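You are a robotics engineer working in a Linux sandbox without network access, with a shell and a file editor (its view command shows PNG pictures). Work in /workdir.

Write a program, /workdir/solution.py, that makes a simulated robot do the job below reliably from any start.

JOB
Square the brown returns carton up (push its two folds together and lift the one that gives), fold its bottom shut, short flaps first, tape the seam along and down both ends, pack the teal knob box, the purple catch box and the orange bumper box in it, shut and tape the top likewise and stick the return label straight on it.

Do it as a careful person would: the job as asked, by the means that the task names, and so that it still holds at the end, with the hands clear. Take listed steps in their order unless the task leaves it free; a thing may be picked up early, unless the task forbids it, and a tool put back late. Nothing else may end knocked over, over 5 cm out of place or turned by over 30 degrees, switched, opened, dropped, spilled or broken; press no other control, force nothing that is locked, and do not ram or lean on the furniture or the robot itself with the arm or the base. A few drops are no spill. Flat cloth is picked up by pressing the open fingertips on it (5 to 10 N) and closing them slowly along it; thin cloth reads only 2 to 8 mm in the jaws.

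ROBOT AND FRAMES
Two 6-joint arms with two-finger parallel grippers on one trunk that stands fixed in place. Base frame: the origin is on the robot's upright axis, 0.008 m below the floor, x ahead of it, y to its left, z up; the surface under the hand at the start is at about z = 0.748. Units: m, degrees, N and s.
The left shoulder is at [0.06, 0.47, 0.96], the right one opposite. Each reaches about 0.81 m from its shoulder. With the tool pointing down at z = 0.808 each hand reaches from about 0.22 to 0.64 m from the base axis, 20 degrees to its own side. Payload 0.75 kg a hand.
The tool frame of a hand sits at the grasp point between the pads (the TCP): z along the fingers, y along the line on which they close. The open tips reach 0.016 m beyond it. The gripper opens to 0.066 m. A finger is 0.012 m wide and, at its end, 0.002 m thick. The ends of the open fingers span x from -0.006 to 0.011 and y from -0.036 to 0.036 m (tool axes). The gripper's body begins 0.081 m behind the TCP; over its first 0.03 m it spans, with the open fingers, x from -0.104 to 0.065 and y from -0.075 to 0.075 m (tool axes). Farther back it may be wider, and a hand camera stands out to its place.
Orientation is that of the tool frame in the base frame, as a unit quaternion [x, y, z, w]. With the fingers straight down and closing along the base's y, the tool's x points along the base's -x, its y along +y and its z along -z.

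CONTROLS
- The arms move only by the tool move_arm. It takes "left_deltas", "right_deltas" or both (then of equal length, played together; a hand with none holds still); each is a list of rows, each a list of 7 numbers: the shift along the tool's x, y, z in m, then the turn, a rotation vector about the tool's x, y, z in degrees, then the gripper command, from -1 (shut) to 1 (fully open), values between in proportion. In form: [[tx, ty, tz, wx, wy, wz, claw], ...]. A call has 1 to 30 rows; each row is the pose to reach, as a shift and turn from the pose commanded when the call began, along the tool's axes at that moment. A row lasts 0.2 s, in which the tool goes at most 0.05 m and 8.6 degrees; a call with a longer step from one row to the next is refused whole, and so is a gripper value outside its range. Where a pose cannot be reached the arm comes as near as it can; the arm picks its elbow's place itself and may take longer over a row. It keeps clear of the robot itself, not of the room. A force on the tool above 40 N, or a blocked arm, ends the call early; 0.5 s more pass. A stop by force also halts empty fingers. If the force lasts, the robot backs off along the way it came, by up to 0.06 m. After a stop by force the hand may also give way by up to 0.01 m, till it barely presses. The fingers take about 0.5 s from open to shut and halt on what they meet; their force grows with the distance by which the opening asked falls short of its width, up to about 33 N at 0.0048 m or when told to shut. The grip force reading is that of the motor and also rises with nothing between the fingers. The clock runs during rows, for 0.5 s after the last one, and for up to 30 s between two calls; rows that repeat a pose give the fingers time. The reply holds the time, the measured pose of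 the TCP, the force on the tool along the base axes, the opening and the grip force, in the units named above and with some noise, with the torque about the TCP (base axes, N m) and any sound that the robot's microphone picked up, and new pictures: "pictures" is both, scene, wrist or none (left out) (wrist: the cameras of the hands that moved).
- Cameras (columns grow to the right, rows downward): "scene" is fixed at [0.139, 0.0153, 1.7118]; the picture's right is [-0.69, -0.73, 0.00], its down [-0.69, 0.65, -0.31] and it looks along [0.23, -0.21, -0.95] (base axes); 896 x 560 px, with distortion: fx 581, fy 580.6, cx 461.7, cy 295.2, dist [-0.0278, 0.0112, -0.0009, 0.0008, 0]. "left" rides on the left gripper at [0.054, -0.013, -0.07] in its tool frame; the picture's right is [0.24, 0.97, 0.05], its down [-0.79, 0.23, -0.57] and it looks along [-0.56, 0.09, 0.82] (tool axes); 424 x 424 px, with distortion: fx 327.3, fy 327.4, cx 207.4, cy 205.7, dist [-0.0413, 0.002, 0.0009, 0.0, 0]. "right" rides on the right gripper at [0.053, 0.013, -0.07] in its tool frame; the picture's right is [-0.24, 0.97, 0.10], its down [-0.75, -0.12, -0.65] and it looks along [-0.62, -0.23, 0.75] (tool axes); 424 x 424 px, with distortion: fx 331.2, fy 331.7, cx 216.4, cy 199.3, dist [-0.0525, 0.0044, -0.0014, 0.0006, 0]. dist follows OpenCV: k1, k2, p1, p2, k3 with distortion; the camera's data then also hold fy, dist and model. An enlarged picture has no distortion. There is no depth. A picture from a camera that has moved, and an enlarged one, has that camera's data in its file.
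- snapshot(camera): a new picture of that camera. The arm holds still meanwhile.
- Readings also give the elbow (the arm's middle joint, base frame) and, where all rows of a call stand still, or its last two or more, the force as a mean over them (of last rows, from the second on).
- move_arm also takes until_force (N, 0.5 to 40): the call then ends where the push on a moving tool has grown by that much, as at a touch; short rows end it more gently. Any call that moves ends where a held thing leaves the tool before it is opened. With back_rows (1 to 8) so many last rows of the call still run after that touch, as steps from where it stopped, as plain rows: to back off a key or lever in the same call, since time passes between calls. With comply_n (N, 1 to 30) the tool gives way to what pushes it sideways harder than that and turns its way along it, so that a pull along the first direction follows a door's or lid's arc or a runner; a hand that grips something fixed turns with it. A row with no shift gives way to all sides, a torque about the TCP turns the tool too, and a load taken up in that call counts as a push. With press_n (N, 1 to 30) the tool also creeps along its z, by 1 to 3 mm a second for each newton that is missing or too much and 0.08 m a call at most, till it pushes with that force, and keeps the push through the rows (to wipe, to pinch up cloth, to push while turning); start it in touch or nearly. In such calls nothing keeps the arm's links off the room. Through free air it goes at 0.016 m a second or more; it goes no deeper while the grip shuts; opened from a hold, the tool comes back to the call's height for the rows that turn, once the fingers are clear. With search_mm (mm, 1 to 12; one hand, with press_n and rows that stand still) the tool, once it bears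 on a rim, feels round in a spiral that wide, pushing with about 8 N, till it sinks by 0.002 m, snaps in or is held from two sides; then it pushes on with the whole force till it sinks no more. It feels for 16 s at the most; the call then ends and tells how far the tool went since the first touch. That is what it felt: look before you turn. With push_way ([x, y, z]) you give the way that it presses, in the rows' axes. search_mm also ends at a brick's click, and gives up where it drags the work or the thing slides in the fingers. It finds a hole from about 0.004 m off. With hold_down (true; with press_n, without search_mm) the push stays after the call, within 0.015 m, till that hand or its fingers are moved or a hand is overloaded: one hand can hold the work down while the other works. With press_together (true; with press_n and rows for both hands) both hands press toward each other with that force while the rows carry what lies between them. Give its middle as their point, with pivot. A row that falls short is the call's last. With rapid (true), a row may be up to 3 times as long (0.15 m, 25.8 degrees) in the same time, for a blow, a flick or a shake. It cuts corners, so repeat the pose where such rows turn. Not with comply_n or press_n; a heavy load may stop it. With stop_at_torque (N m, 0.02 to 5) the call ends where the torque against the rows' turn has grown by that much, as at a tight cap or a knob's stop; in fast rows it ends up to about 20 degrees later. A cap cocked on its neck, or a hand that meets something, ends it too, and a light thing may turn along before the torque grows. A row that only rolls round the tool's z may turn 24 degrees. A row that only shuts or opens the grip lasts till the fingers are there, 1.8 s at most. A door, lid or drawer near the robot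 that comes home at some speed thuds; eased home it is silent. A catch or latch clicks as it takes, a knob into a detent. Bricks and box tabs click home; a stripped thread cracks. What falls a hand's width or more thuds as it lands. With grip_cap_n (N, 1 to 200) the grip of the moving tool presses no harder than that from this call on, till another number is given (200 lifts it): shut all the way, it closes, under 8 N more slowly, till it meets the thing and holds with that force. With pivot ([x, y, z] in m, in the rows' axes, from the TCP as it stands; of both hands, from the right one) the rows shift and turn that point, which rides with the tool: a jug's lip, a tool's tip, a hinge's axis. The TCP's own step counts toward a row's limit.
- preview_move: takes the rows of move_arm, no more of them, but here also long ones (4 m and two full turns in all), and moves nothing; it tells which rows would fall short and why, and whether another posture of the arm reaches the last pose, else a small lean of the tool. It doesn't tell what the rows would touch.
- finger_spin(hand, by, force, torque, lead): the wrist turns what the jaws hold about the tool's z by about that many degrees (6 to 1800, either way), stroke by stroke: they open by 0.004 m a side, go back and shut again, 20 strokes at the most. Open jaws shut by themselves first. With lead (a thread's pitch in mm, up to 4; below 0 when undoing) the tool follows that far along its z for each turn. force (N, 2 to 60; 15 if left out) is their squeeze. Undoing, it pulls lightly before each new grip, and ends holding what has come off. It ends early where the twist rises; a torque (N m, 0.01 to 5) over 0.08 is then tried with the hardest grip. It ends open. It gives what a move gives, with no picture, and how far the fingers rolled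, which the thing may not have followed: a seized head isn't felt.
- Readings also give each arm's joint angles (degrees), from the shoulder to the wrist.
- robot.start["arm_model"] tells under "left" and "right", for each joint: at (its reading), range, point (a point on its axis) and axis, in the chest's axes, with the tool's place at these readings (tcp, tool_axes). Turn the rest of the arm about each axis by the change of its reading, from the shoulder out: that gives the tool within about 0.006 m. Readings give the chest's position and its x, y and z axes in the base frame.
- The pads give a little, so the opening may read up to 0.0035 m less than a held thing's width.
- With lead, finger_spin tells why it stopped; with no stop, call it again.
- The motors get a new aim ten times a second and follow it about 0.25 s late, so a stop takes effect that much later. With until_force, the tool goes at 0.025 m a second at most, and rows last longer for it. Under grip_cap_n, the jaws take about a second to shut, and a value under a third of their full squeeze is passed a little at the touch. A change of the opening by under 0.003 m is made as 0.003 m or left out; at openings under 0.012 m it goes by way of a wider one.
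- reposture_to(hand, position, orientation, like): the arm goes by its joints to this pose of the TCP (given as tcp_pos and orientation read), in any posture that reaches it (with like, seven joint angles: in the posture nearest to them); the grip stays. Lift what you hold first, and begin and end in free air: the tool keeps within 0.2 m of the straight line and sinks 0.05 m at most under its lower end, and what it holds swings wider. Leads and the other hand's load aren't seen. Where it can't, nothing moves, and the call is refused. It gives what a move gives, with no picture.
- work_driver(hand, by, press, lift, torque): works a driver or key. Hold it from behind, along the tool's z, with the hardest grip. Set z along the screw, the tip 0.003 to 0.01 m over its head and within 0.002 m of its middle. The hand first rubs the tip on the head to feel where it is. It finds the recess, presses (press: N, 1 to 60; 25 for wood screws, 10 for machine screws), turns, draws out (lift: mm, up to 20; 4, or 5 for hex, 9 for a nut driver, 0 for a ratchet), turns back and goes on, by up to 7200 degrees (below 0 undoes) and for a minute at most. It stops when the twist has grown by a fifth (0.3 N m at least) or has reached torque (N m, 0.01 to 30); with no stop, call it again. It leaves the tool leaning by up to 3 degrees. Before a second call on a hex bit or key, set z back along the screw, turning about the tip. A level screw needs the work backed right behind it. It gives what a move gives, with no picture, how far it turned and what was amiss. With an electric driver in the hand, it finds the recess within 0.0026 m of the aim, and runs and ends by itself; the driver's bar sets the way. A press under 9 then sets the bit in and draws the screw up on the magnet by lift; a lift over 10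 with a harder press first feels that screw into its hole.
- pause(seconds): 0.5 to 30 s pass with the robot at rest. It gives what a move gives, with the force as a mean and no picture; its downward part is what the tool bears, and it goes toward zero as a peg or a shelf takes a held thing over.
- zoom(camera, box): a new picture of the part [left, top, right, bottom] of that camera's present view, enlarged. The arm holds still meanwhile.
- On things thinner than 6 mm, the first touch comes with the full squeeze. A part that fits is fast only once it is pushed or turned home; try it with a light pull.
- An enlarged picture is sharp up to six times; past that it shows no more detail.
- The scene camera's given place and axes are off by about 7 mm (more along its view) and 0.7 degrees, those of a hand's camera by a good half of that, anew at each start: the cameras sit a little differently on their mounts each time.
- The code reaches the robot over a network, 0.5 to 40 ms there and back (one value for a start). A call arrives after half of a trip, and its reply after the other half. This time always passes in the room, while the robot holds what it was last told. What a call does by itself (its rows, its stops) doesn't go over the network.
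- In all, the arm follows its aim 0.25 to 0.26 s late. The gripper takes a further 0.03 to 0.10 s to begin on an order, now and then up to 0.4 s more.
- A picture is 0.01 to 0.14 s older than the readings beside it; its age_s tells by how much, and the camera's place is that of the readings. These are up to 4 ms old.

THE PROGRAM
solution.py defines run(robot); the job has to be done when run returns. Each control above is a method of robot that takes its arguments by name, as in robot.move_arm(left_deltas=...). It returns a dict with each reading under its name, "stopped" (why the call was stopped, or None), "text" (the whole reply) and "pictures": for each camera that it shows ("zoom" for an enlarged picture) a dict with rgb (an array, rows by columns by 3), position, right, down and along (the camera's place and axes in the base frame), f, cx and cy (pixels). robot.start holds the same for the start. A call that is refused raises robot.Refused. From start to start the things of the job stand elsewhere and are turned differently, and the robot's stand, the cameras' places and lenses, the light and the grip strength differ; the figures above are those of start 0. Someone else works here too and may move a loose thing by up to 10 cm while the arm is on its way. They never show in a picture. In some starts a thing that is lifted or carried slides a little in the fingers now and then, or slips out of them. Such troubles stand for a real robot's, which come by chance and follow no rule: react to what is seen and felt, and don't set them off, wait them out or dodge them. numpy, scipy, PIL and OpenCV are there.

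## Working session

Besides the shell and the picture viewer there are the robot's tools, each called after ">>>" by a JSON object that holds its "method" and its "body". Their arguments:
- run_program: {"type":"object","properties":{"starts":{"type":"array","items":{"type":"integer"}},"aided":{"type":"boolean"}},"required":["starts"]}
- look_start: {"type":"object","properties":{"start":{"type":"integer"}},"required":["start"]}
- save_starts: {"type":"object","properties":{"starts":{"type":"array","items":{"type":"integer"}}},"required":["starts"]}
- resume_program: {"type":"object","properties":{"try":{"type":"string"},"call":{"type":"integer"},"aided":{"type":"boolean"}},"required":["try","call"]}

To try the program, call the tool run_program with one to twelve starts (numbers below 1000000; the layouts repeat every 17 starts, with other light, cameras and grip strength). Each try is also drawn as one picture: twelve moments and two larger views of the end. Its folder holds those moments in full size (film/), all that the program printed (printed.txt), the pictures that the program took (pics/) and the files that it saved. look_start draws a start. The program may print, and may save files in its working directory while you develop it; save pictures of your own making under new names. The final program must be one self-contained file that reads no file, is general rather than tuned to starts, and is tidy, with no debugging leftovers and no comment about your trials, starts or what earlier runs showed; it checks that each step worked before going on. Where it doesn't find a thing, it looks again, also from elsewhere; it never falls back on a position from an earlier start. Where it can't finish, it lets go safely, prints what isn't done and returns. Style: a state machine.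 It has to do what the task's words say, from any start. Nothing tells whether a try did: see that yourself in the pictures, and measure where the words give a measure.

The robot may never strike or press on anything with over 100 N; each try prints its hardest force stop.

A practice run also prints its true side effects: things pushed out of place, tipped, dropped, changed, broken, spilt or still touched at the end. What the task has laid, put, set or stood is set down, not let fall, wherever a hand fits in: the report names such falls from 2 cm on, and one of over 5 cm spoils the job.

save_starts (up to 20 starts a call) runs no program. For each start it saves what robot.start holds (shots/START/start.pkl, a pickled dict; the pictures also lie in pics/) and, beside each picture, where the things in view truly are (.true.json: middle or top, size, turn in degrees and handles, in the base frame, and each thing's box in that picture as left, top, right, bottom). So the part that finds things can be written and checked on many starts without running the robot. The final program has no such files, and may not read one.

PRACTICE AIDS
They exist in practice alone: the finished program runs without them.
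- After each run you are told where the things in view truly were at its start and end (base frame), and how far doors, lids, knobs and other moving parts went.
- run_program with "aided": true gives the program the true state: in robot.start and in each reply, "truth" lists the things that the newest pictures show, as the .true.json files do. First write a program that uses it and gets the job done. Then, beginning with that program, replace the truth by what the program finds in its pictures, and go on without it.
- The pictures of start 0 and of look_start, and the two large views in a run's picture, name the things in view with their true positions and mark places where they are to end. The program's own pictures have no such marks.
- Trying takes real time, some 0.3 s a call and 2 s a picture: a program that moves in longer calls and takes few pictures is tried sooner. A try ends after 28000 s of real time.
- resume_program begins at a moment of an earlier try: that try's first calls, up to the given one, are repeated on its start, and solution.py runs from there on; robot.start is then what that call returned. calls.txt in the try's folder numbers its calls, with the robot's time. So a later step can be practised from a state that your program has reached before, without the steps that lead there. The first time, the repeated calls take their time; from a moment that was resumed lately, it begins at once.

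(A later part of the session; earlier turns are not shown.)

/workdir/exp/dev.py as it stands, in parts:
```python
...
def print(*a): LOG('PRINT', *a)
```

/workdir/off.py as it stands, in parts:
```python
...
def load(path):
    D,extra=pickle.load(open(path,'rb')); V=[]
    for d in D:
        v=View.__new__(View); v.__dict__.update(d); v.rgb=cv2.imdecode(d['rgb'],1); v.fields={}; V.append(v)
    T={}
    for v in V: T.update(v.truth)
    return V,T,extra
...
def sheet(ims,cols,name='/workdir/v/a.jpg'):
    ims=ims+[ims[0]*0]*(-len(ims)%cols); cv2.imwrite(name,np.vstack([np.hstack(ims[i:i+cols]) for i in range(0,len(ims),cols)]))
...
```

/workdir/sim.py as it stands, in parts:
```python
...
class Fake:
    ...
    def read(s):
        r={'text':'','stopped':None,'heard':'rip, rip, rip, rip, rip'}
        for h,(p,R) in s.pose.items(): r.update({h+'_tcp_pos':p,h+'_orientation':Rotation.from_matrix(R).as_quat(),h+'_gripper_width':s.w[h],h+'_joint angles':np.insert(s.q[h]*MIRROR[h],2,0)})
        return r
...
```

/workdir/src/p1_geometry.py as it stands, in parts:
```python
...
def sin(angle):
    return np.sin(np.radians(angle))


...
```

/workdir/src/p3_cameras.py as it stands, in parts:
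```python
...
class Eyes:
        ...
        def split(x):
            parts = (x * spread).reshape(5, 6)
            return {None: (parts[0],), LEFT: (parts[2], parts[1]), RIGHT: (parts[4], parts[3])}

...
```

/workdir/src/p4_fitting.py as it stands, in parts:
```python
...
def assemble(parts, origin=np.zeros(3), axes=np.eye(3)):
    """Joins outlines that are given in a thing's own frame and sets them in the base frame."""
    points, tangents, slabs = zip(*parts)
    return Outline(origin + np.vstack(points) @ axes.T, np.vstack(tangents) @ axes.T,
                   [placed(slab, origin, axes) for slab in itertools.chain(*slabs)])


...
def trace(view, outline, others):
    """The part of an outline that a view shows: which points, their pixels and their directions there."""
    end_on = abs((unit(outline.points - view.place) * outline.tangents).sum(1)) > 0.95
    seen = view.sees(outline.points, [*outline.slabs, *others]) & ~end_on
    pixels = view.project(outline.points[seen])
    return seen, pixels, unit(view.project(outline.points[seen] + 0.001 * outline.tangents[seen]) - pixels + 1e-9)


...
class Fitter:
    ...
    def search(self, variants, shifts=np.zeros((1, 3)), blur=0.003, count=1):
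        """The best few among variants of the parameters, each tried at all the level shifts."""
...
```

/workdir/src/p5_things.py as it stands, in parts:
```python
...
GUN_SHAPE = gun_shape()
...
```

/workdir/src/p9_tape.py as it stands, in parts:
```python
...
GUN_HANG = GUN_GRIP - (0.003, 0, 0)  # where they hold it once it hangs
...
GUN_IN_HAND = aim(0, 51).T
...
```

>>> {"method": "run_program", "body": {"starts": [215,220,236,211,204], "aided": true}}

```text
start 215: the program ran to its end; ended at 190 s after 88 calls; force stops 0; side effects: none; picture: runs/091_start215/film.png
truly, at the start (base frame, m): brown returns carton middle [0.408, -0.138, 0.744], turned -84.0 degrees; teal knob box middle [0.297, 0.094, 0.76], turned 6.0 degrees; brown returns carton inside top [0.364, -0.143, 0.821], turned -84.0 degrees; purple catch box middle [0.41, 0.083, 0.759], turned -66.0 degrees; orange bumper box middle [0.362, 0.172, 0.757], turned 0.0 degrees; return label middle [0.521, 0.112, 0.817], turned -82.0 degrees; door panel middle [0.331, 0.259, 0.757], turned -4.0 degrees; door panel middle [0.459, 0.253, 0.757], turned 7.0 degrees; label feeder middle [0.547, 0.115, 0.78], turned -82.0 degrees; brown returns carton left bottom flap middle [0.32, -0.112, 0.75], turned to 0.0 degrees (shut 90.0, open 0.0); brown returns carton front bottom flap middle [0.32, -0.148, 0.744], turned to 0.0 degrees (shut 90.0, open 0.0); brown returns carton left wall middle [0.404, -0.103, 0.75], turned to 2.0 degrees (shut 90.0, open 0.0); brown returns carton back bottom flap middle [0.335, -0.297, 0.753], turned to 0.0 degrees (shut 90.0, open 0.0); plain stile middle [0.408, 0.373, 0.752], turned 177.0 degrees; brown returns carton left top flap middle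 [0.489, -0.095, 0.75], turned to 0.0 degrees (shut 90.0, open 0.0); brown returns carton back wall middle [0.424, -0.287, 0.753], turned to 178.0 degrees (shut 90.0, open 0.0)
truly, at the end (base frame, m): brown returns carton middle [0.408, -0.138, 0.744], turned -84.0 degrees; teal knob box middle [0.297, 0.094, 0.76], turned 6.0 degrees; brown returns carton inside top [0.364, -0.143, 0.821], turned -84.0 degrees; purple catch box middle [0.41, 0.083, 0.759], turned -66.0 degrees; orange bumper box middle [0.362, 0.172, 0.757], turned 0.0 degrees; return label middle [0.521, 0.112, 0.817], turned -82.0 degrees; plain stile middle [0.408, 0.373, 0.752], turned 177.0 degrees; locking bar middle [0.345, 0.625, 0.751], turned -87.0 degrees; door panel middle [0.331, 0.259, 0.757], turned -4.0 degrees; door panel middle [0.459, 0.253, 0.757], turned 7.0 degrees
truly, parts that move: brown returns carton left bottom flap turns from 90 (shut) to 0 (open) degrees: 0 at the start, 0 to 0 on the way, 0 at the end; brown returns carton front bottom flap turns from 90 (shut) to 0 (open) degrees: 0 at the start, 0 to 0 on the way, 0 at the end; brown returns carton left wall turns from 90 (shut) to 0 (open) degrees: 2 at the start, 2 to 2 on the way, 2 at the end; brown returns carton back bottom flap turns from 90 (shut) to 0 (open) degrees: 0 at the start, 0 to 0 on the way, 0 at the end; brown returns carton left top flap turns from 90 (shut) to 0 (open) degrees: 0 at the start, 0 to 0 on the way, 0 at the end; brown returns carton back wall turns from 90 (shut) to 0 (open) degrees: 178 at the start, 178 to 178 on the way, 178 at the end; brown returns carton right bottom flap turns from 90 (shut) to 0 (open) degrees: -0 at the start, -0 to -0 on the way, -0 at the end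; brown returns carton right wall turns from 90 (shut) to 0 (open) degrees: 2 at the start, 2 to 2 on the way, 2 at the end

start 220: the program ran to its end; ended at 641 s after 373 calls; force stops 0; side effects: w tape gun is still touched; w carton back bottom is still touched; picture: runs/091_start220/film.png
truly, at the start (base frame, m): brown returns carton middle [0.386, -0.131, 0.734], turned -92.0 degrees; teal knob box middle [0.36, 0.196, 0.751], turned -174.0 degrees; brown returns carton inside top [0.341, -0.129, 0.81], turned -92.0 degrees; purple catch box middle [0.487, 0.065, 0.75], turned -75.0 degrees; orange bumper box middle [0.358, 0.101, 0.748], turned -2.0 degrees; return label middle [0.621, 0.108, 0.807], turned -99.0 degrees; brown returns carton left bottom flap middle [0.302, -0.093, 0.74], turned to 0.0 degrees (shut 90.0, open 0.0); brown returns carton front bottom flap middle [0.297, -0.128, 0.734], turned to 0.0 degrees (shut 90.0, open 0.0); brown returns carton left wall middle [0.387, -0.096, 0.74], turned to 2.0 degrees (shut 90.0, open 0.0); brown returns carton back bottom flap middle [0.293, -0.278, 0.743], turned to 0.0 degrees (shut 90.0, open 0.0); brown returns carton back wall middle [0.381, -0.281, 0.743], turned to 178.0 degrees (shut 90.0, open 0.0); door panel middle [0.386, 0.292, 0.747], turned -2.0 degrees; brown returns carton left top flap middle [0.472, -0.098, 0.74], turned to 0.0 degrees (shut 90.0, open 0.0); brown returns carton front top flap middle [0.475, -0.133, 0.734], turned to 0.0 degrees (shut 90.0, open 0.0); brown returns carton back top flap middle [0.47, -0.283, 0.743], turned to 0.0 degrees (shut 90.0, open 0.0); door panel middle [0.556, 0.287, 0.747], turned -14.0 degrees
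truly, at the end (base frame, m): brown returns carton middle [0.404, -0.206, 0.858], turned -30.0 degrees; teal knob box middle [0.36, 0.196, 0.751], turned -174.0 degrees; brown returns carton inside top [0.442, -0.139, 0.903], turned -30.0 degrees; purple catch box middle [0.503, 0.08, 0.75], turned -45.0 degrees; orange bumper box middle [0.358, 0.101, 0.748], turned -2.0 degrees; return label middle [0.621, 0.108, 0.807], turned -99.0 degrees; brown returns carton back bottom flap middle [0.461, -0.106, 0.909], turned to 90.2 degrees (shut 90.0, open 0.0); brown returns carton left bottom flap middle [0.378, -0.103, 0.905], turned to 89.9 degrees (shut 90.0, open 0.0); brown returns carton back wall middle [0.48, -0.072, 0.858], turned to 90.0 degrees (shut 90.0, open 0.0); red tape gun middle [0.271, -0.051, 1.113], turned -47.0 degrees; brown returns carton front bottom flap middle [0.423, -0.173, 0.909], turned to 90.2 degrees (shut 90.0, open 0.0); brown returns carton left wall middle [0.345, -0.084, 0.858], turned to 90.0 degrees (shut 90.0, open 0.0); brown returns carton right bottom flap middle [0.506, -0.176, 0.904], turned to 91.5 degrees (shut 90.0, open 0.0); brown returns carton back top flap middle [0.481, -0.071, 0.77], turned to -1.7 degrees (shut 90.0, open 0.0); brown returns carton right wall middle [0.54, -0.194, 0.858], turned to 90.0 degrees (shut 90.0, open 0.0); brown returns carton left top flap middle [0.345, -0.084, 0.773], turned to -0.1 degrees (shut 90.0, open 0.0)
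truly, parts that move: brown returns carton left bottom flap turns from 90 (shut) to 0 (open) degrees: 0 at the start, -1.2 to 154.3 on the way, 89.9 at the end; brown returns carton front bottom flap turns from 90 (shut) to 0 (open) degrees: 0 at the start, 0 to 90.4 on the way, 90.2 at the end; brown returns carton left wall turns from 90 (shut) to 0 (open) degrees: 2 at the start, 2 to 135 on the way, 90 at the end; brown returns carton back bottom flap turns from 90 (shut) to 0 (open) degrees: 0 at the start, -5.6 to 90.4 on the way, 90.2 at the end; brown returns carton back wall turns from 90 (shut) to 0 (open) degrees: 178 at the start, 45 to 178 on the way, 90 at the end; brown returns carton left top flap turns from 90 (shut) to 0 (open) degrees: 0 at the start, -0.1 to 0 on the way, -0.1 at the end; brown returns carton front top flap turns from 90 (shut) to 0 (open) degrees: 0 at the start, 0 to 4.6 on the way, 3.7 at the end; brown returns carton back top flap turns from 90 (shut) to 0 (open) degrees: 0 at the start, -3.3 to 3.4 on the way, -1.7 at the end

start 236: the program ran to its end; ended at 391 s after 192 calls; force stops 0; side effects: none; picture: runs/091_start236/film.png
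truly, at the start (base frame, m): brown returns carton middle [0.355, -0.208, 0.735], turned -88.0 degrees; teal knob box middle [0.283, -0.061, 0.752], turned -6.0 degrees; brown returns carton inside top [0.311, -0.21, 0.812], turned -88.0 degrees; purple catch box middle [0.351, 0.067, 0.751], turned 96.0 degrees; orange bumper box middle [0.232, 0.035, 0.749], turned 102.0 degrees; return label middle [0.474, 0.025, 0.808], turned -88.0 degrees; brown returns carton back bottom flap middle [0.27, -0.361, 0.744], turned to 0.0 degrees (shut 90.0, open 0.0); brown returns carton back wall middle [0.359, -0.358, 0.744], turned to 178.0 degrees (shut 90.0, open 0.0); brown returns carton back top flap middle [0.448, -0.356, 0.744], turned to 0.0 degrees (shut 90.0, open 0.0); brown returns carton front bottom flap middle [0.266, -0.211, 0.735], turned to 0.0 degrees (shut 90.0, open 0.0); brown returns carton left bottom flap middle [0.269, -0.176, 0.742], turned to 0.0 degrees (shut 90.0, open 0.0); brown returns carton left wall middle [0.354, -0.173, 0.742], turned to 2.0 degrees (shut 90.0, open 0.0); door panel middle [0.26, 0.189, 0.748], turned 2.0 degrees; brown returns carton front top flap middle [0.444, -0.206, 0.735], turned to 0.0 degrees (shut 90.0, open 0.0); brown returns carton left top flap middle [0.439, -0.171, 0.742], turned to 0.0 degrees (shut 90.0, open 0.0); red tape gun middle [0.386, -0.567, 0.762], turned 34.0 degrees
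truly, at the end (base frame, m): brown returns carton middle [0.315, -0.102, 0.851], turned -51.0 degrees; teal knob box middle [0.51, -0.378, 0.752], turned -93.0 degrees; brown returns carton inside top [0.358, -0.069, 0.921], turned -51.0 degrees; purple catch box middle [0.355, -0.383, 0.751], turned 156.0 degrees; orange bumper box middle [0.248, 0.081, 0.749], turned 102.0 degrees; return label middle [0.474, 0.025, 0.808], turned -89.0 degrees; locking bar middle [0.236, 0.554, 0.743], turned -85.0 degrees; red tape gun middle [0.386, -0.567, 0.762], turned 34.0 degrees; plain stile middle [0.367, 0.292, 0.743], turned -178.0 degrees; door panel middle [0.26, 0.189, 0.748], turned 2.0 degrees; door panel middle [0.4, 0.201, 0.748], turned 2.0 degrees; door leaflet middle [0.639, 0.544, 0.866], turned -88.0 degrees
truly, parts that move: brown returns carton back bottom flap turns from 90 (shut) to 0 (open) degrees: 0 at the start, -9 to 8.3 on the way, 1.2 at the end; brown returns carton back wall turns from 90 (shut) to 0 (open) degrees: 178 at the start, 45 to 178 on the way, 95.3 at the end; brown returns carton back top flap turns from 90 (shut) to 0 (open) degrees: 0 at the start, -50.2 to 0.6 on the way, -25 at the end; brown returns carton front bottom flap turns from 90 (shut) to 0 (open) degrees: 0 at the start, 0 to 1.3 on the way, 0.6 at the end; brown returns carton left bottom flap turns from 90 (shut) to 0 (open) degrees: 0 at the start, 0 to 1.2 on the way, 1.2 at the end; brown returns carton left wall turns from 90 (shut) to 0 (open) degrees: 2 at the start, 2 to 135 on the way, 84.7 at the end; brown returns carton front top flap turns from 90 (shut) to 0 (open) degrees: 0 at the start, 0 to 9 on the way, 0.8 at the end; brown returns carton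 left top flap turns from 90 (shut) to 0 (open) degrees: 0 at the start, 0 to 1.3 on the way, 1.2 at the end

start 211: the program ran to its end; ended at 732 s after 436 calls; force stops 0; side effects: w tape gun is still touched; w carton back bottom is still touched; picture: runs/091_start211/film.png
truly, at the start (base frame, m): brown returns carton middle [0.413, -0.122, 0.738], turned -74.0 degrees; teal knob box middle [0.402, 0.063, 0.754], turned 118.0 degrees; brown returns carton inside top [0.371, -0.135, 0.815], turned -74.0 degrees; purple catch box middle [0.505, 0.095, 0.753], turned -105.0 degrees; orange bumper box middle [0.451, 0.188, 0.751], turned -95.0 degrees; return label middle [0.665, 0.141, 0.812], turned -98.0 degrees; brown returns carton back bottom flap middle [0.371, -0.291, 0.747], turned to 0.0 degrees (shut 90.0, open 0.0); brown returns carton front bottom flap middle [0.328, -0.148, 0.738], turned to 0.0 degrees (shut 90.0, open 0.0); brown returns carton back wall middle [0.456, -0.266, 0.747], turned to 178.0 degrees (shut 90.0, open 0.0); brown returns carton left bottom flap middle [0.322, -0.113, 0.745], turned to 0.0 degrees (shut 90.0, open 0.0); brown returns carton left wall middle [0.403, -0.089, 0.745], turned to 2.0 degrees (shut 90.0, open 0.0); brown returns carton back top flap middle [0.541, -0.241, 0.747], turned to 0.0 degrees (shut 90.0, open 0.0); brown returns carton front top flap middle [0.499, -0.097, 0.738], turned to 0.0 degrees (shut 90.0, open 0.0); brown returns carton left top flap middle [0.485, -0.065, 0.745], turned to 0.0 degrees (shut 90.0, open 0.0); door panel middle [0.425, 0.292, 0.752], turned -2.0 degrees; red tape gun middle [0.49, -0.476, 0.765], turned 43.0 degrees
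truly, at the end (base frame, m): brown returns carton middle [0.388, -0.218, 0.863], turned -37.0 degrees; teal knob box middle [0.388, 0.121, 0.754], turned 118.0 degrees; brown returns carton inside top [0.434, -0.156, 0.907], turned -37.0 degrees; purple catch box middle [0.523, 0.095, 0.753], turned -71.0 degrees; orange bumper box middle [0.451, 0.188, 0.751], turned -95.0 degrees; return label middle [0.665, 0.141, 0.812], turned -98.0 degrees; brown returns carton back bottom flap middle [0.457, -0.125, 0.913], turned to 90.5 degrees (shut 90.0, open 0.0); brown returns carton back wall middle [0.48, -0.095, 0.863], turned to 90.2 degrees (shut 90.0, open 0.0); red tape gun middle [0.299, -0.049, 1.124], turned -44.0 degrees; brown returns carton left bottom flap middle [0.375, -0.112, 0.907], turned to 94.6 degrees (shut 90.0, open 0.0); brown returns carton front bottom flap middle [0.411, -0.187, 0.913], turned to 90.5 degrees (shut 90.0, open 0.0); brown returns carton left wall middle [0.344, -0.089, 0.863], turned to 89.8 degrees (shut 90.0, open 0.0); brown returns carton right bottom flap middle [0.493, -0.2, 0.907], turned to 94.3 degrees (shut 90.0, open 0.0); brown returns carton back top flap middle [0.481, -0.094, 0.774], turned to -1.7 degrees (shut 90.0, open 0.0); brown returns carton right wall middle [0.524, -0.223, 0.863], turned to 89.8 degrees (shut 90.0, open 0.0); brown returns carton left top flap middle [0.344, -0.089, 0.778], turned to -0.1 degrees (shut 90.0, open 0.0)
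truly, parts that move: brown returns carton back bottom flap turns from 90 (shut) to 0 (open) degrees: 0 at the start, -6.9 to 90.6 on the way, 90.5 at the end; brown returns carton front bottom flap turns from 90 (shut) to 0 (open) degrees: 0 at the start, -2.3 to 90.6 on the way, 90.5 at the end; brown returns carton back wall turns from 90 (shut) to 0 (open) degrees: 178 at the start, 45 to 178 on the way, 90.2 at the end; brown returns carton left bottom flap turns from 90 (shut) to 0 (open) degrees: 0 at the start, -0.7 to 162.9 on the way, 94.6 at the end; brown returns carton left wall turns from 90 (shut) to 0 (open) degrees: 2 at the start, 2 to 135 on the way, 89.8 at the end; brown returns carton back top flap turns from 90 (shut) to 0 (open) degrees: 0 at the start, -2.1 to 9 on the way, -1.7 at the end; brown returns carton front top flap turns from 90 (shut) to 0 (open) degrees: 0 at the start, -2.7 to 6.8 on the way, 3.2 at the end; brown returns carton left top flap turns from 90 (shut) to 0 (open) degrees: 0 at the start, -0.1 to 0 on the way, -0.1 at the end

start 204: the program ran to its end; ended at 656 s after 388 calls; force stops 0; side effects: w tape gun is still touched; w carton back bottom is still touched; picture: runs/091_start204/film.png
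truly, at the start (base frame, m): brown returns carton middle [0.357, -0.201, 0.75], turned -76.0 degrees; teal knob box middle [0.276, 0.021, 0.766], turned 25.0 degrees; brown returns carton inside top [0.313, -0.212, 0.826], turned -76.0 degrees; purple catch box middle [0.389, 0.064, 0.765], turned 85.0 degrees; orange bumper box middle [0.256, 0.129, 0.763], turned 48.0 degrees; return label middle [0.53, 0.082, 0.823], turned -108.0 degrees; brown returns carton left wall middle [0.348, -0.167, 0.756], turned to 2.0 degrees (shut 90.0, open 0.0); brown returns carton back wall middle [0.393, -0.346, 0.759], turned to 178.0 degrees (shut 90.0, open 0.0); brown returns carton front top flap middle [0.443, -0.179, 0.75], turned to 0.0 degrees (shut 90.0, open 0.0); brown returns carton left top flap middle [0.43, -0.146, 0.756], turned to 0.0 degrees (shut 90.0, open 0.0); brown returns carton back top flap middle [0.48, -0.324, 0.759], turned to 0.0 degrees (shut 90.0, open 0.0); brown returns carton front bottom flap middle [0.271, -0.223, 0.75], turned to 0.0 degrees (shut 90.0, open 0.0); brown returns carton left bottom flap middle [0.266, -0.188, 0.756], turned to 0.0 degrees (shut 90.0, open 0.0); brown returns carton back bottom flap middle [0.307, -0.368, 0.759], turned to 0.0 degrees (shut 90.0, open 0.0); brown returns carton right wall middle [0.402, -0.38, 0.752], turned to 2.0 degrees (shut 90.0, open 0.0); door panel middle [0.395, 0.228, 0.763], turned 4.0 degrees
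truly, at the end (base frame, m): brown returns carton middle [0.342, -0.263, 0.874], turned -20.0 degrees; teal knob box middle [0.276, 0.021, 0.766], turned 25.0 degrees; brown returns carton inside top [0.369, -0.191, 0.919], turned -20.0 degrees; orange bumper box middle [0.256, 0.129, 0.763], turned 48.0 degrees; return label middle [0.53, 0.082, 0.823], turned -108.0 degrees; brown returns carton back bottom flap middle [0.386, -0.156, 0.925], turned to 90.4 degrees (shut 90.0, open 0.0); brown returns carton left bottom flap middle [0.301, -0.166, 0.917], turned to 95.9 degrees (shut 90.0, open 0.0); brown returns carton back wall middle [0.399, -0.12, 0.874], turned to 91.6 degrees (shut 90.0, open 0.0); red tape gun middle [0.201, -0.111, 1.12], turned -33.0 degrees; brown returns carton front bottom flap middle [0.355, -0.227, 0.925], turned to 90.4 degrees (shut 90.0, open 0.0); brown returns carton left wall middle [0.266, -0.152, 0.874], turned to 88.4 degrees (shut 90.0, open 0.0); brown returns carton right bottom flap middle [0.44, -0.216, 0.918], turned to 95.2 degrees (shut 90.0, open 0.0); brown returns carton back top flap middle [0.4, -0.119, 0.785], turned to -2.2 degrees (shut 90.0, open 0.0); brown returns carton right wall middle [0.475, -0.231, 0.874], turned to 88.4 degrees (shut 90.0, open 0.0); brown returns carton left top flap middle [0.266, -0.152, 0.789], turned to 0.0 degrees (shut 90.0, open 0.0); brown returns carton front top flap middle [0.342, -0.262, 0.785], turned to 1.1 degrees (shut 90.0, open 0.0)
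truly, parts that move: brown returns carton left wall turns from 90 (shut) to 0 (open) degrees: 2 at the start, 2 to 135 on the way, 88.4 at the end; brown returns carton back wall turns from 90 (shut) to 0 (open) degrees: 178 at the start, 45 to 178 on the way, 91.6 at the end; brown returns carton front top flap turns from 90 (shut) to 0 (open) degrees: 0 at the start, -1.3 to 2.4 on the way, 1.1 at the end; brown returns carton left top flap turns from 90 (shut) to 0 (open) degrees: 0 at the start, 0 to 0 on the way, 0 at the end; brown returns carton back top flap turns from 90 (shut) to 0 (open) degrees: 0 at the start, -3 to 6.7 on the way, -2.2 at the end; brown returns carton front bottom flap turns from 90 (shut) to 0 (open) degrees: 0 at the start, 0 to 90.7 on the way, 90.4 at the end; brown returns carton left bottom flap turns from 90 (shut) to 0 (open) degrees: 0 at the start, 0 to 165.3 on the way, 95.9 at the end; brown returns carton back bottom flap turns from 90 (shut) to 0 (open) degrees: 0 at the start, -5.3 to 90.5 on the way, 90.4 at the end
```

```bash
cd /workdir; for s in 220 211 204; do echo == $s; python3 - $s <<'E'
import sys,re
L=open(f'/workdir/runs/091_start{sys.argv[1]}/log.txt').read().split('\n')
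prev=''
for i,l in enumerate(L):
    if '] gun' in l: print(l)
    if ' ROL ' in l:
        print((L[i-1].split('] P ')[1] if '] P ' in L[i-1] else 'free'), '|', re.search(r'ROL (.*?) \|',l)[1])
E
done; grep -h -E "FAIL" runs/091_start215/log.txt runs/091_start236/log.txt | cut -c1-170
```

```text
== 220
[203 388] gun (0.007 5 -1.108) 0.347 -0.0224
free | [148,2,-31] d [0,19,11] lean1 t96 w22.0 g24
FW tw2 f4 RIP w22.0 [-5,0,6] | [124,-3,-42] d [9,18,9] lean1 t95 w22.0 g24
FW y-15 RIP w22.3 [2,0,8] | [126,-16,-25] d [14,19,3] lean0 t96 w22.3 g24
FW y5 RIP w22.3 [0,-1,9] | [127,7,-11] d [18,23,-3] lean1 t97 w22.3 g24
free | [96,8,41] d [8,25,1] lean11 t98 w22.0 g24
fs tw0 f6 RIP w22.0 [-2,-2,1] | [91,1,13] d [7,26,0] lean10 t96 w22.0 g24
fs y30 RIP w22.0 [1,-3,0] | [10,14,13] d [-1,9,1] lean8 t90 w22.0 g24
free | [-22,-13,40] d [5,7,1] lean45 t92 w22.0 g24
ns tw0 f16 - w22.3 [-13,0,-11] | [-24,-16,11] d [17,6,10] lean47 t90 w22.3 g24
ns y30 RIP w22.7 [-16,1,-13] | [-87,6,12] d [19,-2,14] lean53 t90 w22.7 g23
free | [-135,-23,-37] d [7,-3,3] lean59 t91 w22.0 g24
NW tw-18 f5.5 - w26.6 [11,-5,12] | [-131,-48,-51] d [-43,-19,-42] lean56 t87 w26.6 g24
NW y30 RIP w26.6 [15,-5,10] | [-131,-15,-15] d [-48,-15,-42] lean55 t87 w26.6 g24
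== 211
[264 504] gun (0.001 0.272 0.050) 0.401 -0.00219
free | [147,4,-34] d [0,1,8] lean1 t92 w21.7 g32
FW tw0 f4 RIP w21.8 [-4,1,7] | [125,0,-44] d [3,2,7] lean1 t92 w21.8 g33
FW y-20 RIP w21.8 [3,-2,6] | [126,-17,-25] d [9,5,5] lean-0 t93 w21.8 g32
FW y5 RIP w22.0 [0,-1,7] | [128,9,-6] d [14,5,4] lean0 t95 w22.0 g33
free | [98,13,46] d [11,9,6] lean10 t96 w21.8 g33
fs tw0 f8 RIP w21.8 [-5,-6,-6] | [91,3,12] d [11,12,6] lean9 t93 w21.8 g33
fs y0 RIP w21.7 [-4,-6,-7] | [46,-11,11] d [4,-2,6] lean7 t88 w21.7 g32
fs y25 RIP w21.7 [-3,-8,-7] | [10,11,13] d [3,-4,8] lean7 t87 w21.7 g33
free | [-30,-5,36] d [-1,-2,5] lean44 t89 w21.7 g33
ns tw0 f6 RIP w21.7 [-6,0,-6] | [-35,-5,11] d [-1,-3,5] lean43 t89 w21.7 g33
ns y-5 RIP w21.8 [-8,1,-10] | [-72,-8,10] d [2,-2,8] lean47 t89 w21.8 g33
ns y20 RIP w21.8 [-10,1,-10] | [-96,14,12] d [4,-4,10] lean50 t89 w21.8 g33
free | [-143,-9,-42] d [-1,-5,7] lean58 t89 w21.7 g32
NW tw0 f4 RIP w21.8 [6,-5,4] | [-126,-12,-47] d [-6,-4,0] lean56 t89 w21.8 g33
NW y0 RIP w22.7 [14,-7,6] | [-128,-12,-30] d [-20,-3,-9] lean55 t88 w22.7 g33
NW y25 RIP w22.9 [15,-8,5] | [-129,11,-13] d [-21,-3,-9] lean54 t88 w22.9 g33
== 204
[221 450] gun (-0.000 0.996 0.454) 0.458 -0.00314
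free | [149,0,-47] d [4,2,3] lean-0 t91 w21.7 g33
FW tw0 f4 RIP w22.0 [-9,-3,-2] | [130,-2,-51] d [13,5,1] lean2 t90 w22.0 g33
FW y-15 RIP w22.0 [-3,-4,-2] | [128,-14,-31] d [16,7,-1] lean-0 t93 w22.0 g33
FW y10 RIP w22.0 [-5,-3,-1] | [129,13,-13] d [19,8,-4] lean0 t94 w22.0 g33
free | [100,9,29] d [11,8,-1] lean10 t95 w22.0 g34
fs tw0 f2 RIP w22.0 [2,4,2] | [99,12,13] d [12,11,-1] lean11 t95 w22.0 g33
fs y30 RIP w21.5 [0,2,0] | [10,15,12] d [0,-14,0] lean7 t87 w21.5 g33
free | [-24,-12,27] d [5,-8,-2] lean44 t89 w21.7 g32
ns tw0 f0 RIP w21.7 [1,1,3] | [-24,-8,11] d [3,-6,-4] lean44 t89 w21.7 g33
ns y0 RIP w21.5 [0,3,1] | [-60,-10,12] d [7,-10,-1] lean49 t89 w21.5 g32
ns y25 RIP w21.7 [-1,3,1] | [-85,14,12] d [6,-11,-1] lean51 t89 w21.7 g33
free | [-136,-17,-51] d [7,-11,-2] lean58 t89 w21.5 g32
NW tw-18 f5.5 - w25.5 [7,-9,0] | [-125,-31,-48] d [-34,-17,-37] lean58 t85 w25.5 g33
NW y0 RIP w24.3 [8,-10,-1] | [-127,-12,-22] d [-38,3,-31] lean61 t84 w24.3 g33
NW y30 RIP w24.5 [5,-9,-3] | [-125,16,-8] d [-33,-1,-33] lean59 t84 w24.5 g34
[31 79] FAIL go<pick_box<shift_box<clear_boxes<make_room Setback("a move is beyond the left arm's reach")
[43 104] FAIL go<pick_box<shift_box<clear_boxes<make_room Setback("a move is beyond the left arm's reach")
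[55 128] FAIL go<pick_box<shift_box<clear_boxes<make_room Setback("a move is beyond the left arm's reach")
[67 153] FAIL go<pick_box<shift_box<clear_boxes<make_room Setback("a move is beyond the left arm's reach")
[79 177] FAIL go<pick_box<shift_box<clear_boxes<make_room Setback("a move is beyond the left arm's reach")
[140 314] FAIL look<carry_by_flap<set_in_place Setback('the carton was not found')
[151 324] FAIL find_carton<recover Setback('the carton was not found')
[162 338] FAIL find_carton<recover Setback('the carton was not found')
[173 353] FAIL find_carton<recover Setback('the carton was not found')
[184 371] FAIL find_carton<recover Setback('the carton was not found')
```

```bash
cd /workdir
cat off.py; cat src/p4_fitting.py | sed -n '60,156p'; ls runs/091_start220/look_*gun*
```

```text
import glob,pickle,types,os,sys,time
for _f in sorted(glob.glob('/workdir/src/p[0-9]*.py')): exec(compile(open(_f).read(),_f,'exec'))
np.set_printoptions(precision=3,suppress=True,linewidth=200)
def LOG(*a): pass
def load(path):
    D,extra=pickle.load(open(path,'rb')); V=[]
    for d in D:
        v=View.__new__(View); v.__dict__.update(d); v.rgb=cv2.imdecode(d['rgb'],1); v.fields={}; V.append(v)
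    T={}
    for v in V: T.update(v.truth)
    return V,T,extra
def fake(V):
    m=Mover(types.SimpleNamespace(start=None))
    for a in m.arms.values(): a.q=np.zeros(6)
    e=Eyes.__new__(Eyes); e.mover=m; e.mount=np.zeros(6); e.overview=V[-1]; return m,e
def true_table(T):
    o=[T[k]['centre'][2]-d for k,d in(('c',.00175),('c back wall',.0108),('return label',.0751)) if k in T]+[T[k]['foot_top_z'][0] for k in T if 'box' in k]
    return np.mean(o)
def draw(v,outs,size=450,pad=20,others=()):
    P=np.vstack([trace(v,o,others)[1] for o in outs]+[np.zeros((0,2))])
    if len(P)<3: return np.zeros((size,size,3),np.uint8)
    c=(P.min(0)+P.max(0))/2; k=size/(np.ptp(P,axis=0).max()+2*pad); M=np.array([[k,0,size/2-k*c[0]],[0,k,size/2-k*c[1]]]); im=cv2.warpAffine(v.rgb[...,::-1],M,(size,size),flags=cv2.INTER_CUBIC)
    for p in P: cv2.circle(im,tuple(np.round((M@[*p,1])*4).astype(int)),5,(255,60,0),-1,cv2.LINE_AA,2)
    return im
def sheet(ims,cols,name='/workdir/v/a.jpg'):
    ims=ims+[ims[0]*0]*(-len(ims)%cols); cv2.imwrite(name,np.vstack([np.hstack(ims[i:i+cols]) for i in range(0,len(ims),cols)]))
def best_views(V,o,n): return sorted(V,key=lambda v:-v.sees(o.points).mean()**2*pixels_per_metre(v,o))[:n]
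def SPOT(*a): pass
        dx, dy = (cv2.Sobel(tone, -1, *order, scale=1 / 8) for order in ((1, 0), (0, 1)))
        xx, yy, xy = (cv2.GaussianBlur(v.sum(2), None, 0.5) for v in (dx * dx, dy * dy, dx * dy))
        around = cv2.dilate(xx + yy, np.ones((5, 5))) + 4 * np.quantile(xx + yy, 0.4) + 2e-4
        view.fields[0] = np.dstack([yy - xx, -2 * xy]) / around[..., None].astype(np.float32)
    return view.fields[blur]


def trace(view, outline, others):
    """The part of an outline that a view shows: which points, their pixels and their directions there."""
    end_on = abs((unit(outline.points - view.place) * outline.tangents).sum(1)) > 0.95
    seen = view.sees(outline.points, [*outline.slabs, *others]) & ~end_on
    pixels = view.project(outline.points[seen])
    return seen, pixels, unit(view.project(outline.points[seen] + 0.001 * outline.tangents[seen]) - pixels + 1e-9)


def agreement(field, pixels, ways):
    """How well the edges at pixels (tries by points) run along the points' directions."""
    values = cv2.remap(field, pixels.astype(np.float32), None, cv2.INTER_LINEAR)
    return values[..., 0] * (ways[:, 0] ** 2 - ways[:, 1] ** 2) + values[..., 1] * 2 * ways[:, 0] * ways[:, 1]


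def pixels_per_metre(view, outline):
    return view.focal[0] / np.linalg.norm(outline.points.mean(0) - view.place)


class Fitter:
    """Fits a model, which turns parameters (x, y, yaw and more) into an outline, to some views."""

    def __init__(self, model, views, others=()):
        self.model, self.views, self.others = model, views, others

    def traces(self, outline):
        traces = [(view, *trace(view, outline, self.others)) for view in self.views]
        return [t for t in traces if t[1].sum() > 3]

    def support(self, params):
        """The mean agreement of the visible edge points, lowered where few are visible."""
        outline = self.model(params)
        scores = [agreement(edge_field(view, 0), pixels[None], ways)[0]
                  for view, _, pixels, ways in self.traces(outline)]
        return sum(map(np.sum, scores)) / (sum(map(len, scores)) + 0.05 * len(outline.points))

    def doubt(self, params):
        """How much more support another fit may get by chance."""
        return 0.6 / math.sqrt(1 + sum(seen.sum() for _, seen, _, _ in self.traces(self.model(params))))

    def search(self, variants, shifts=np.zeros((1, 3)), blur=0.003, count=1):
        """The best few among variants of the parameters, each tried at all the level shifts."""
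        scores = np.zeros((len(variants), len(shifts)))
        for score, params in zip(scores, variants):
            outline = self.model(params)
            for view, seen, _, ways in self.traces(outline):
                scale = pixels_per_metre(view, outline)
                thin = slice(None, None, 1 + len(ways) * len(shifts) // 100000)
                pixels = view.project(outline.points[seen][thin] + shifts[:, None])
                score += agreement(edge_field(view, blur * scale), pixels, ways[thin]).mean(1) * len(ways) * scale ** 0.5
        best = []
        for flat in np.argsort(-scores, axis=None)[:3000]:
            variant, shift = divmod(flat, len(shifts))
            params = np.r_[variants[variant][:2] + shifts[shift, :2], variants[variant][2:]]
            if all(np.linalg.norm((params - other)[:3] / (0.015, 0.015, 10)) > 1 for other in best):
                best.append(params)
                if len(best) == count:
                    break
        return best

    def refine(self, params, leeway, reaches=(0.004, 0.003, 0.002, 0.0015, 0.001, 0.001)):
        """Draws the outline onto the nearest edges; `leeway` is how far each parameter may be off."""
        free = np.diag(leeway)[leeway > 0]
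        change = np.zeros(len(free))
        for reach in reaches:
            outline = self.model(params + change @ free)
            nudged = np.array([self.model(params + change @ free + 0.01 * step).points for step in free])
            stiffness, pull = np.eye(len(free)), -change
            for view, seen, pixels, ways in self.traces(outline):
                normals = ways[:, ::-1] * (-1, 1)
                width = max(reach * pixels_per_metre(view, outline), 1.2)
                offsets = np.linspace(-2.5, 2.5, 31)[:, None]
                profile = agreement(edge_field(view, 0), pixels + width * offsets[..., None] * normals, ways)
                weights = np.maximum(profile, 0) ** 3 * np.exp(-offsets ** 2 / 2)
                total = weights.sum(0) + 1e-6
                clarity = weights.max(0) / (weights.max(0) + 0.05) / 3
                rates = ((view.project(nudged[:, seen]) - pixels) * normals).sum(2) / (0.01 * width)
                stiffness += rates * clarity @ rates.T
                pull = pull + rates * clarity @ (1.4 * (weights * offsets).sum(0) / total)
            change += np.linalg.solve(stiffness, pull)
        return params + change @ free

    def locate(self, guesses, leeway, radius, turns=(0,), step=0.004, count=1):
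        """The best fit within a radius of some guesses, tried at the given changes of yaw."""
        span = math.ceil(radius / step) * step
        shifts = level_grid((-span, -span), (span + 1e-6,) * 2, 0, step).reshape(-1, 3)
        variants = [guess + by * np.eye(len(guess))[2] for guess in guesses for by in turns]
        return max((self.refine(start, leeway) for start in self.search(variants, shifts, 0.4 * step, count)),
                   key=self.support)


runs/091_start220/look_210_gunFWfree.pkl
runs/091_start220/look_219_gunFW.pkl
runs/091_start220/look_231_gunFWy.pkl
runs/091_start220/look_247_gunFWy.pkl
runs/091_start220/look_255_gunfsfree.pkl
runs/091_start220/look_264_gunfs.pkl
runs/091_start220/look_284_gunfsy.pkl
runs/091_start220/look_293_gunnsfree.pkl
runs/091_start220/look_307_gunns.pkl
runs/091_start220/look_327_gunnsy.pkl
runs/091_start220/look_333_gunNWfree.pkl
runs/091_start220/look_351_gunNW.pkl
runs/091_start220/look_371_gunNWy.pkl
```

```bash
cd /workdir && cat > exp/t_gun.py <<'E'
exec(open('off.py').read())
ims=[]
for tag in ('FWfree','nsfree','NWfree'):
    V,T,x=load(glob.glob(f'runs/091_start220/look_*_gun{tag}.pkl')[0])
    place,axes=x['pose']; ga=axes@GUN_IN_HAND; o=assemble([GUN_SHAPE],place-ga@GUN_HANG,ga)
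    for v in V:
        im=v.rgb[...,::-1].copy()
        for p in trace(v,o,())[1]: cv2.circle(im,tuple(p.round().astype(int)),1,(255,60,0),-1)
        if im.shape[1]>500: im=im[:,160:160+im.shape[0]]
        ims.append(cv2.resize(im,(380,380)))
sheet(ims,3)
E
python3 - < exp/t_gun.py; sed -n 9,45p src/p3_cameras.py; sed -n 139,162p src/p3_cameras.py
```

```text
    def __init__(self, picture, hand=None, read_joints=None, claws=None):
        self.rgb = np.ascontiguousarray(picture["rgb"], np.uint8)
        self.focal = vec(picture["f"], picture.get("fy", picture["f"]))
        self.middle = vec(picture["cx"], picture["cy"])
        self.distortion = vec(*picture.get("dist", [0] * 5))
        left, _, right = np.linalg.svd(np.column_stack([picture[k] for k in ("right", "down", "along")]))
        self.stated = self.place, self.axes = vec(*picture["position"]), left @ right
        self.hand, self.read_joints, self.claws = hand, read_joints, claws
        self.balls = np.zeros((0, 3)), np.zeros(0)
        self.fields = {}

    def corrected(self, mount, offset=None):
        """The camera's true pose, given the errors of its mount and of its arm's joints."""
        place, axes = self.stated
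        if self.hand is None:
            return place + mount[:3], to_matrix(mount[3:]) @ axes
        q = self.read_joints[self.hand]
        tips, hand_axes = forward(self.hand, np.array([q, q + offset]))
        return (tips[1] + hand_axes[1] @ ((place - tips[0]) @ hand_axes[0] + mount[:3]),
                hand_axes[1] @ to_matrix(mount[3:]) @ hand_axes[0].T @ axes)

    def project(self, points):
        local = (points - self.place) @ self.axes
        xy = np.clip(local[..., :2] / np.maximum(local[..., 2:], 1e-3), -1.3, 1.3)
        square = (xy ** 2).sum(-1, keepdims=True)
        k1, k2, p1, p2, _ = self.distortion
        skew = vec(p2, p1)
        bent = xy * (1 + k1 * square + k2 * square ** 2 + 2 * (xy @ skew)[..., None]) + square * skew
        return bent * self.focal + self.middle

    def sees(self, points, slabs=()):
        """Which points lie in the picture and behind neither the robot nor one of the slabs."""
        pixels = self.project(points)
        seen = ((pixels > 3) & (pixels < vec(*self.rgb.shape[1::-1]) - 4)).all(-1)
        seen &= ~behind_balls(self.place, points, self.balls[0], 1.15 * self.balls[1])
        return seen & ~behind_slabs(self.place, points, [SHOULDER_PLATE, *slabs])

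    def view(self, picture, hand=None):
        joints = {h: self.mover.read_joints(h) for h in HANDS}
        claws = {h: claw_for(self.mover.opening(h)) for h in HANDS}
        return self.correct(View(picture, hand, joints, claws))

    def correct(self, view):
        arms = self.mover.arms
        errors = (arms[view.hand].mount, arms[view.hand].offset) if view.hand else (self.mount,)
        view.place, view.axes = view.corrected(*errors)
        balls = [arm_balls(h, view.read_joints[h] + arms[h].offset, view.claws[h], arms[h].cargo.balls) for h in HANDS]
        view.balls = tuple(map(np.concatenate, zip(*balls)))
        return view

    def wrist(self, hand):
        return self.view(self.mover.robot.snapshot(camera=hand)["pictures"][hand], hand)

    def scene(self, centre, radius):
        """The scene camera's enlarged view of a ball of space."""
        whole = self.overview
        size = vec(*whole.rgb.shape[1::-1]) - 1
        half = whole.focal * radius / np.linalg.norm(centre - whole.place)
        middle = np.clip(whole.project(centre), 20, size - 20)
        box = [int(v) for v in np.clip([middle - half, middle + half], 0, size).ravel()]
        return self.view(self.mover.robot.zoom(camera="scene", box=box)["pictures"]["zoom"])
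```

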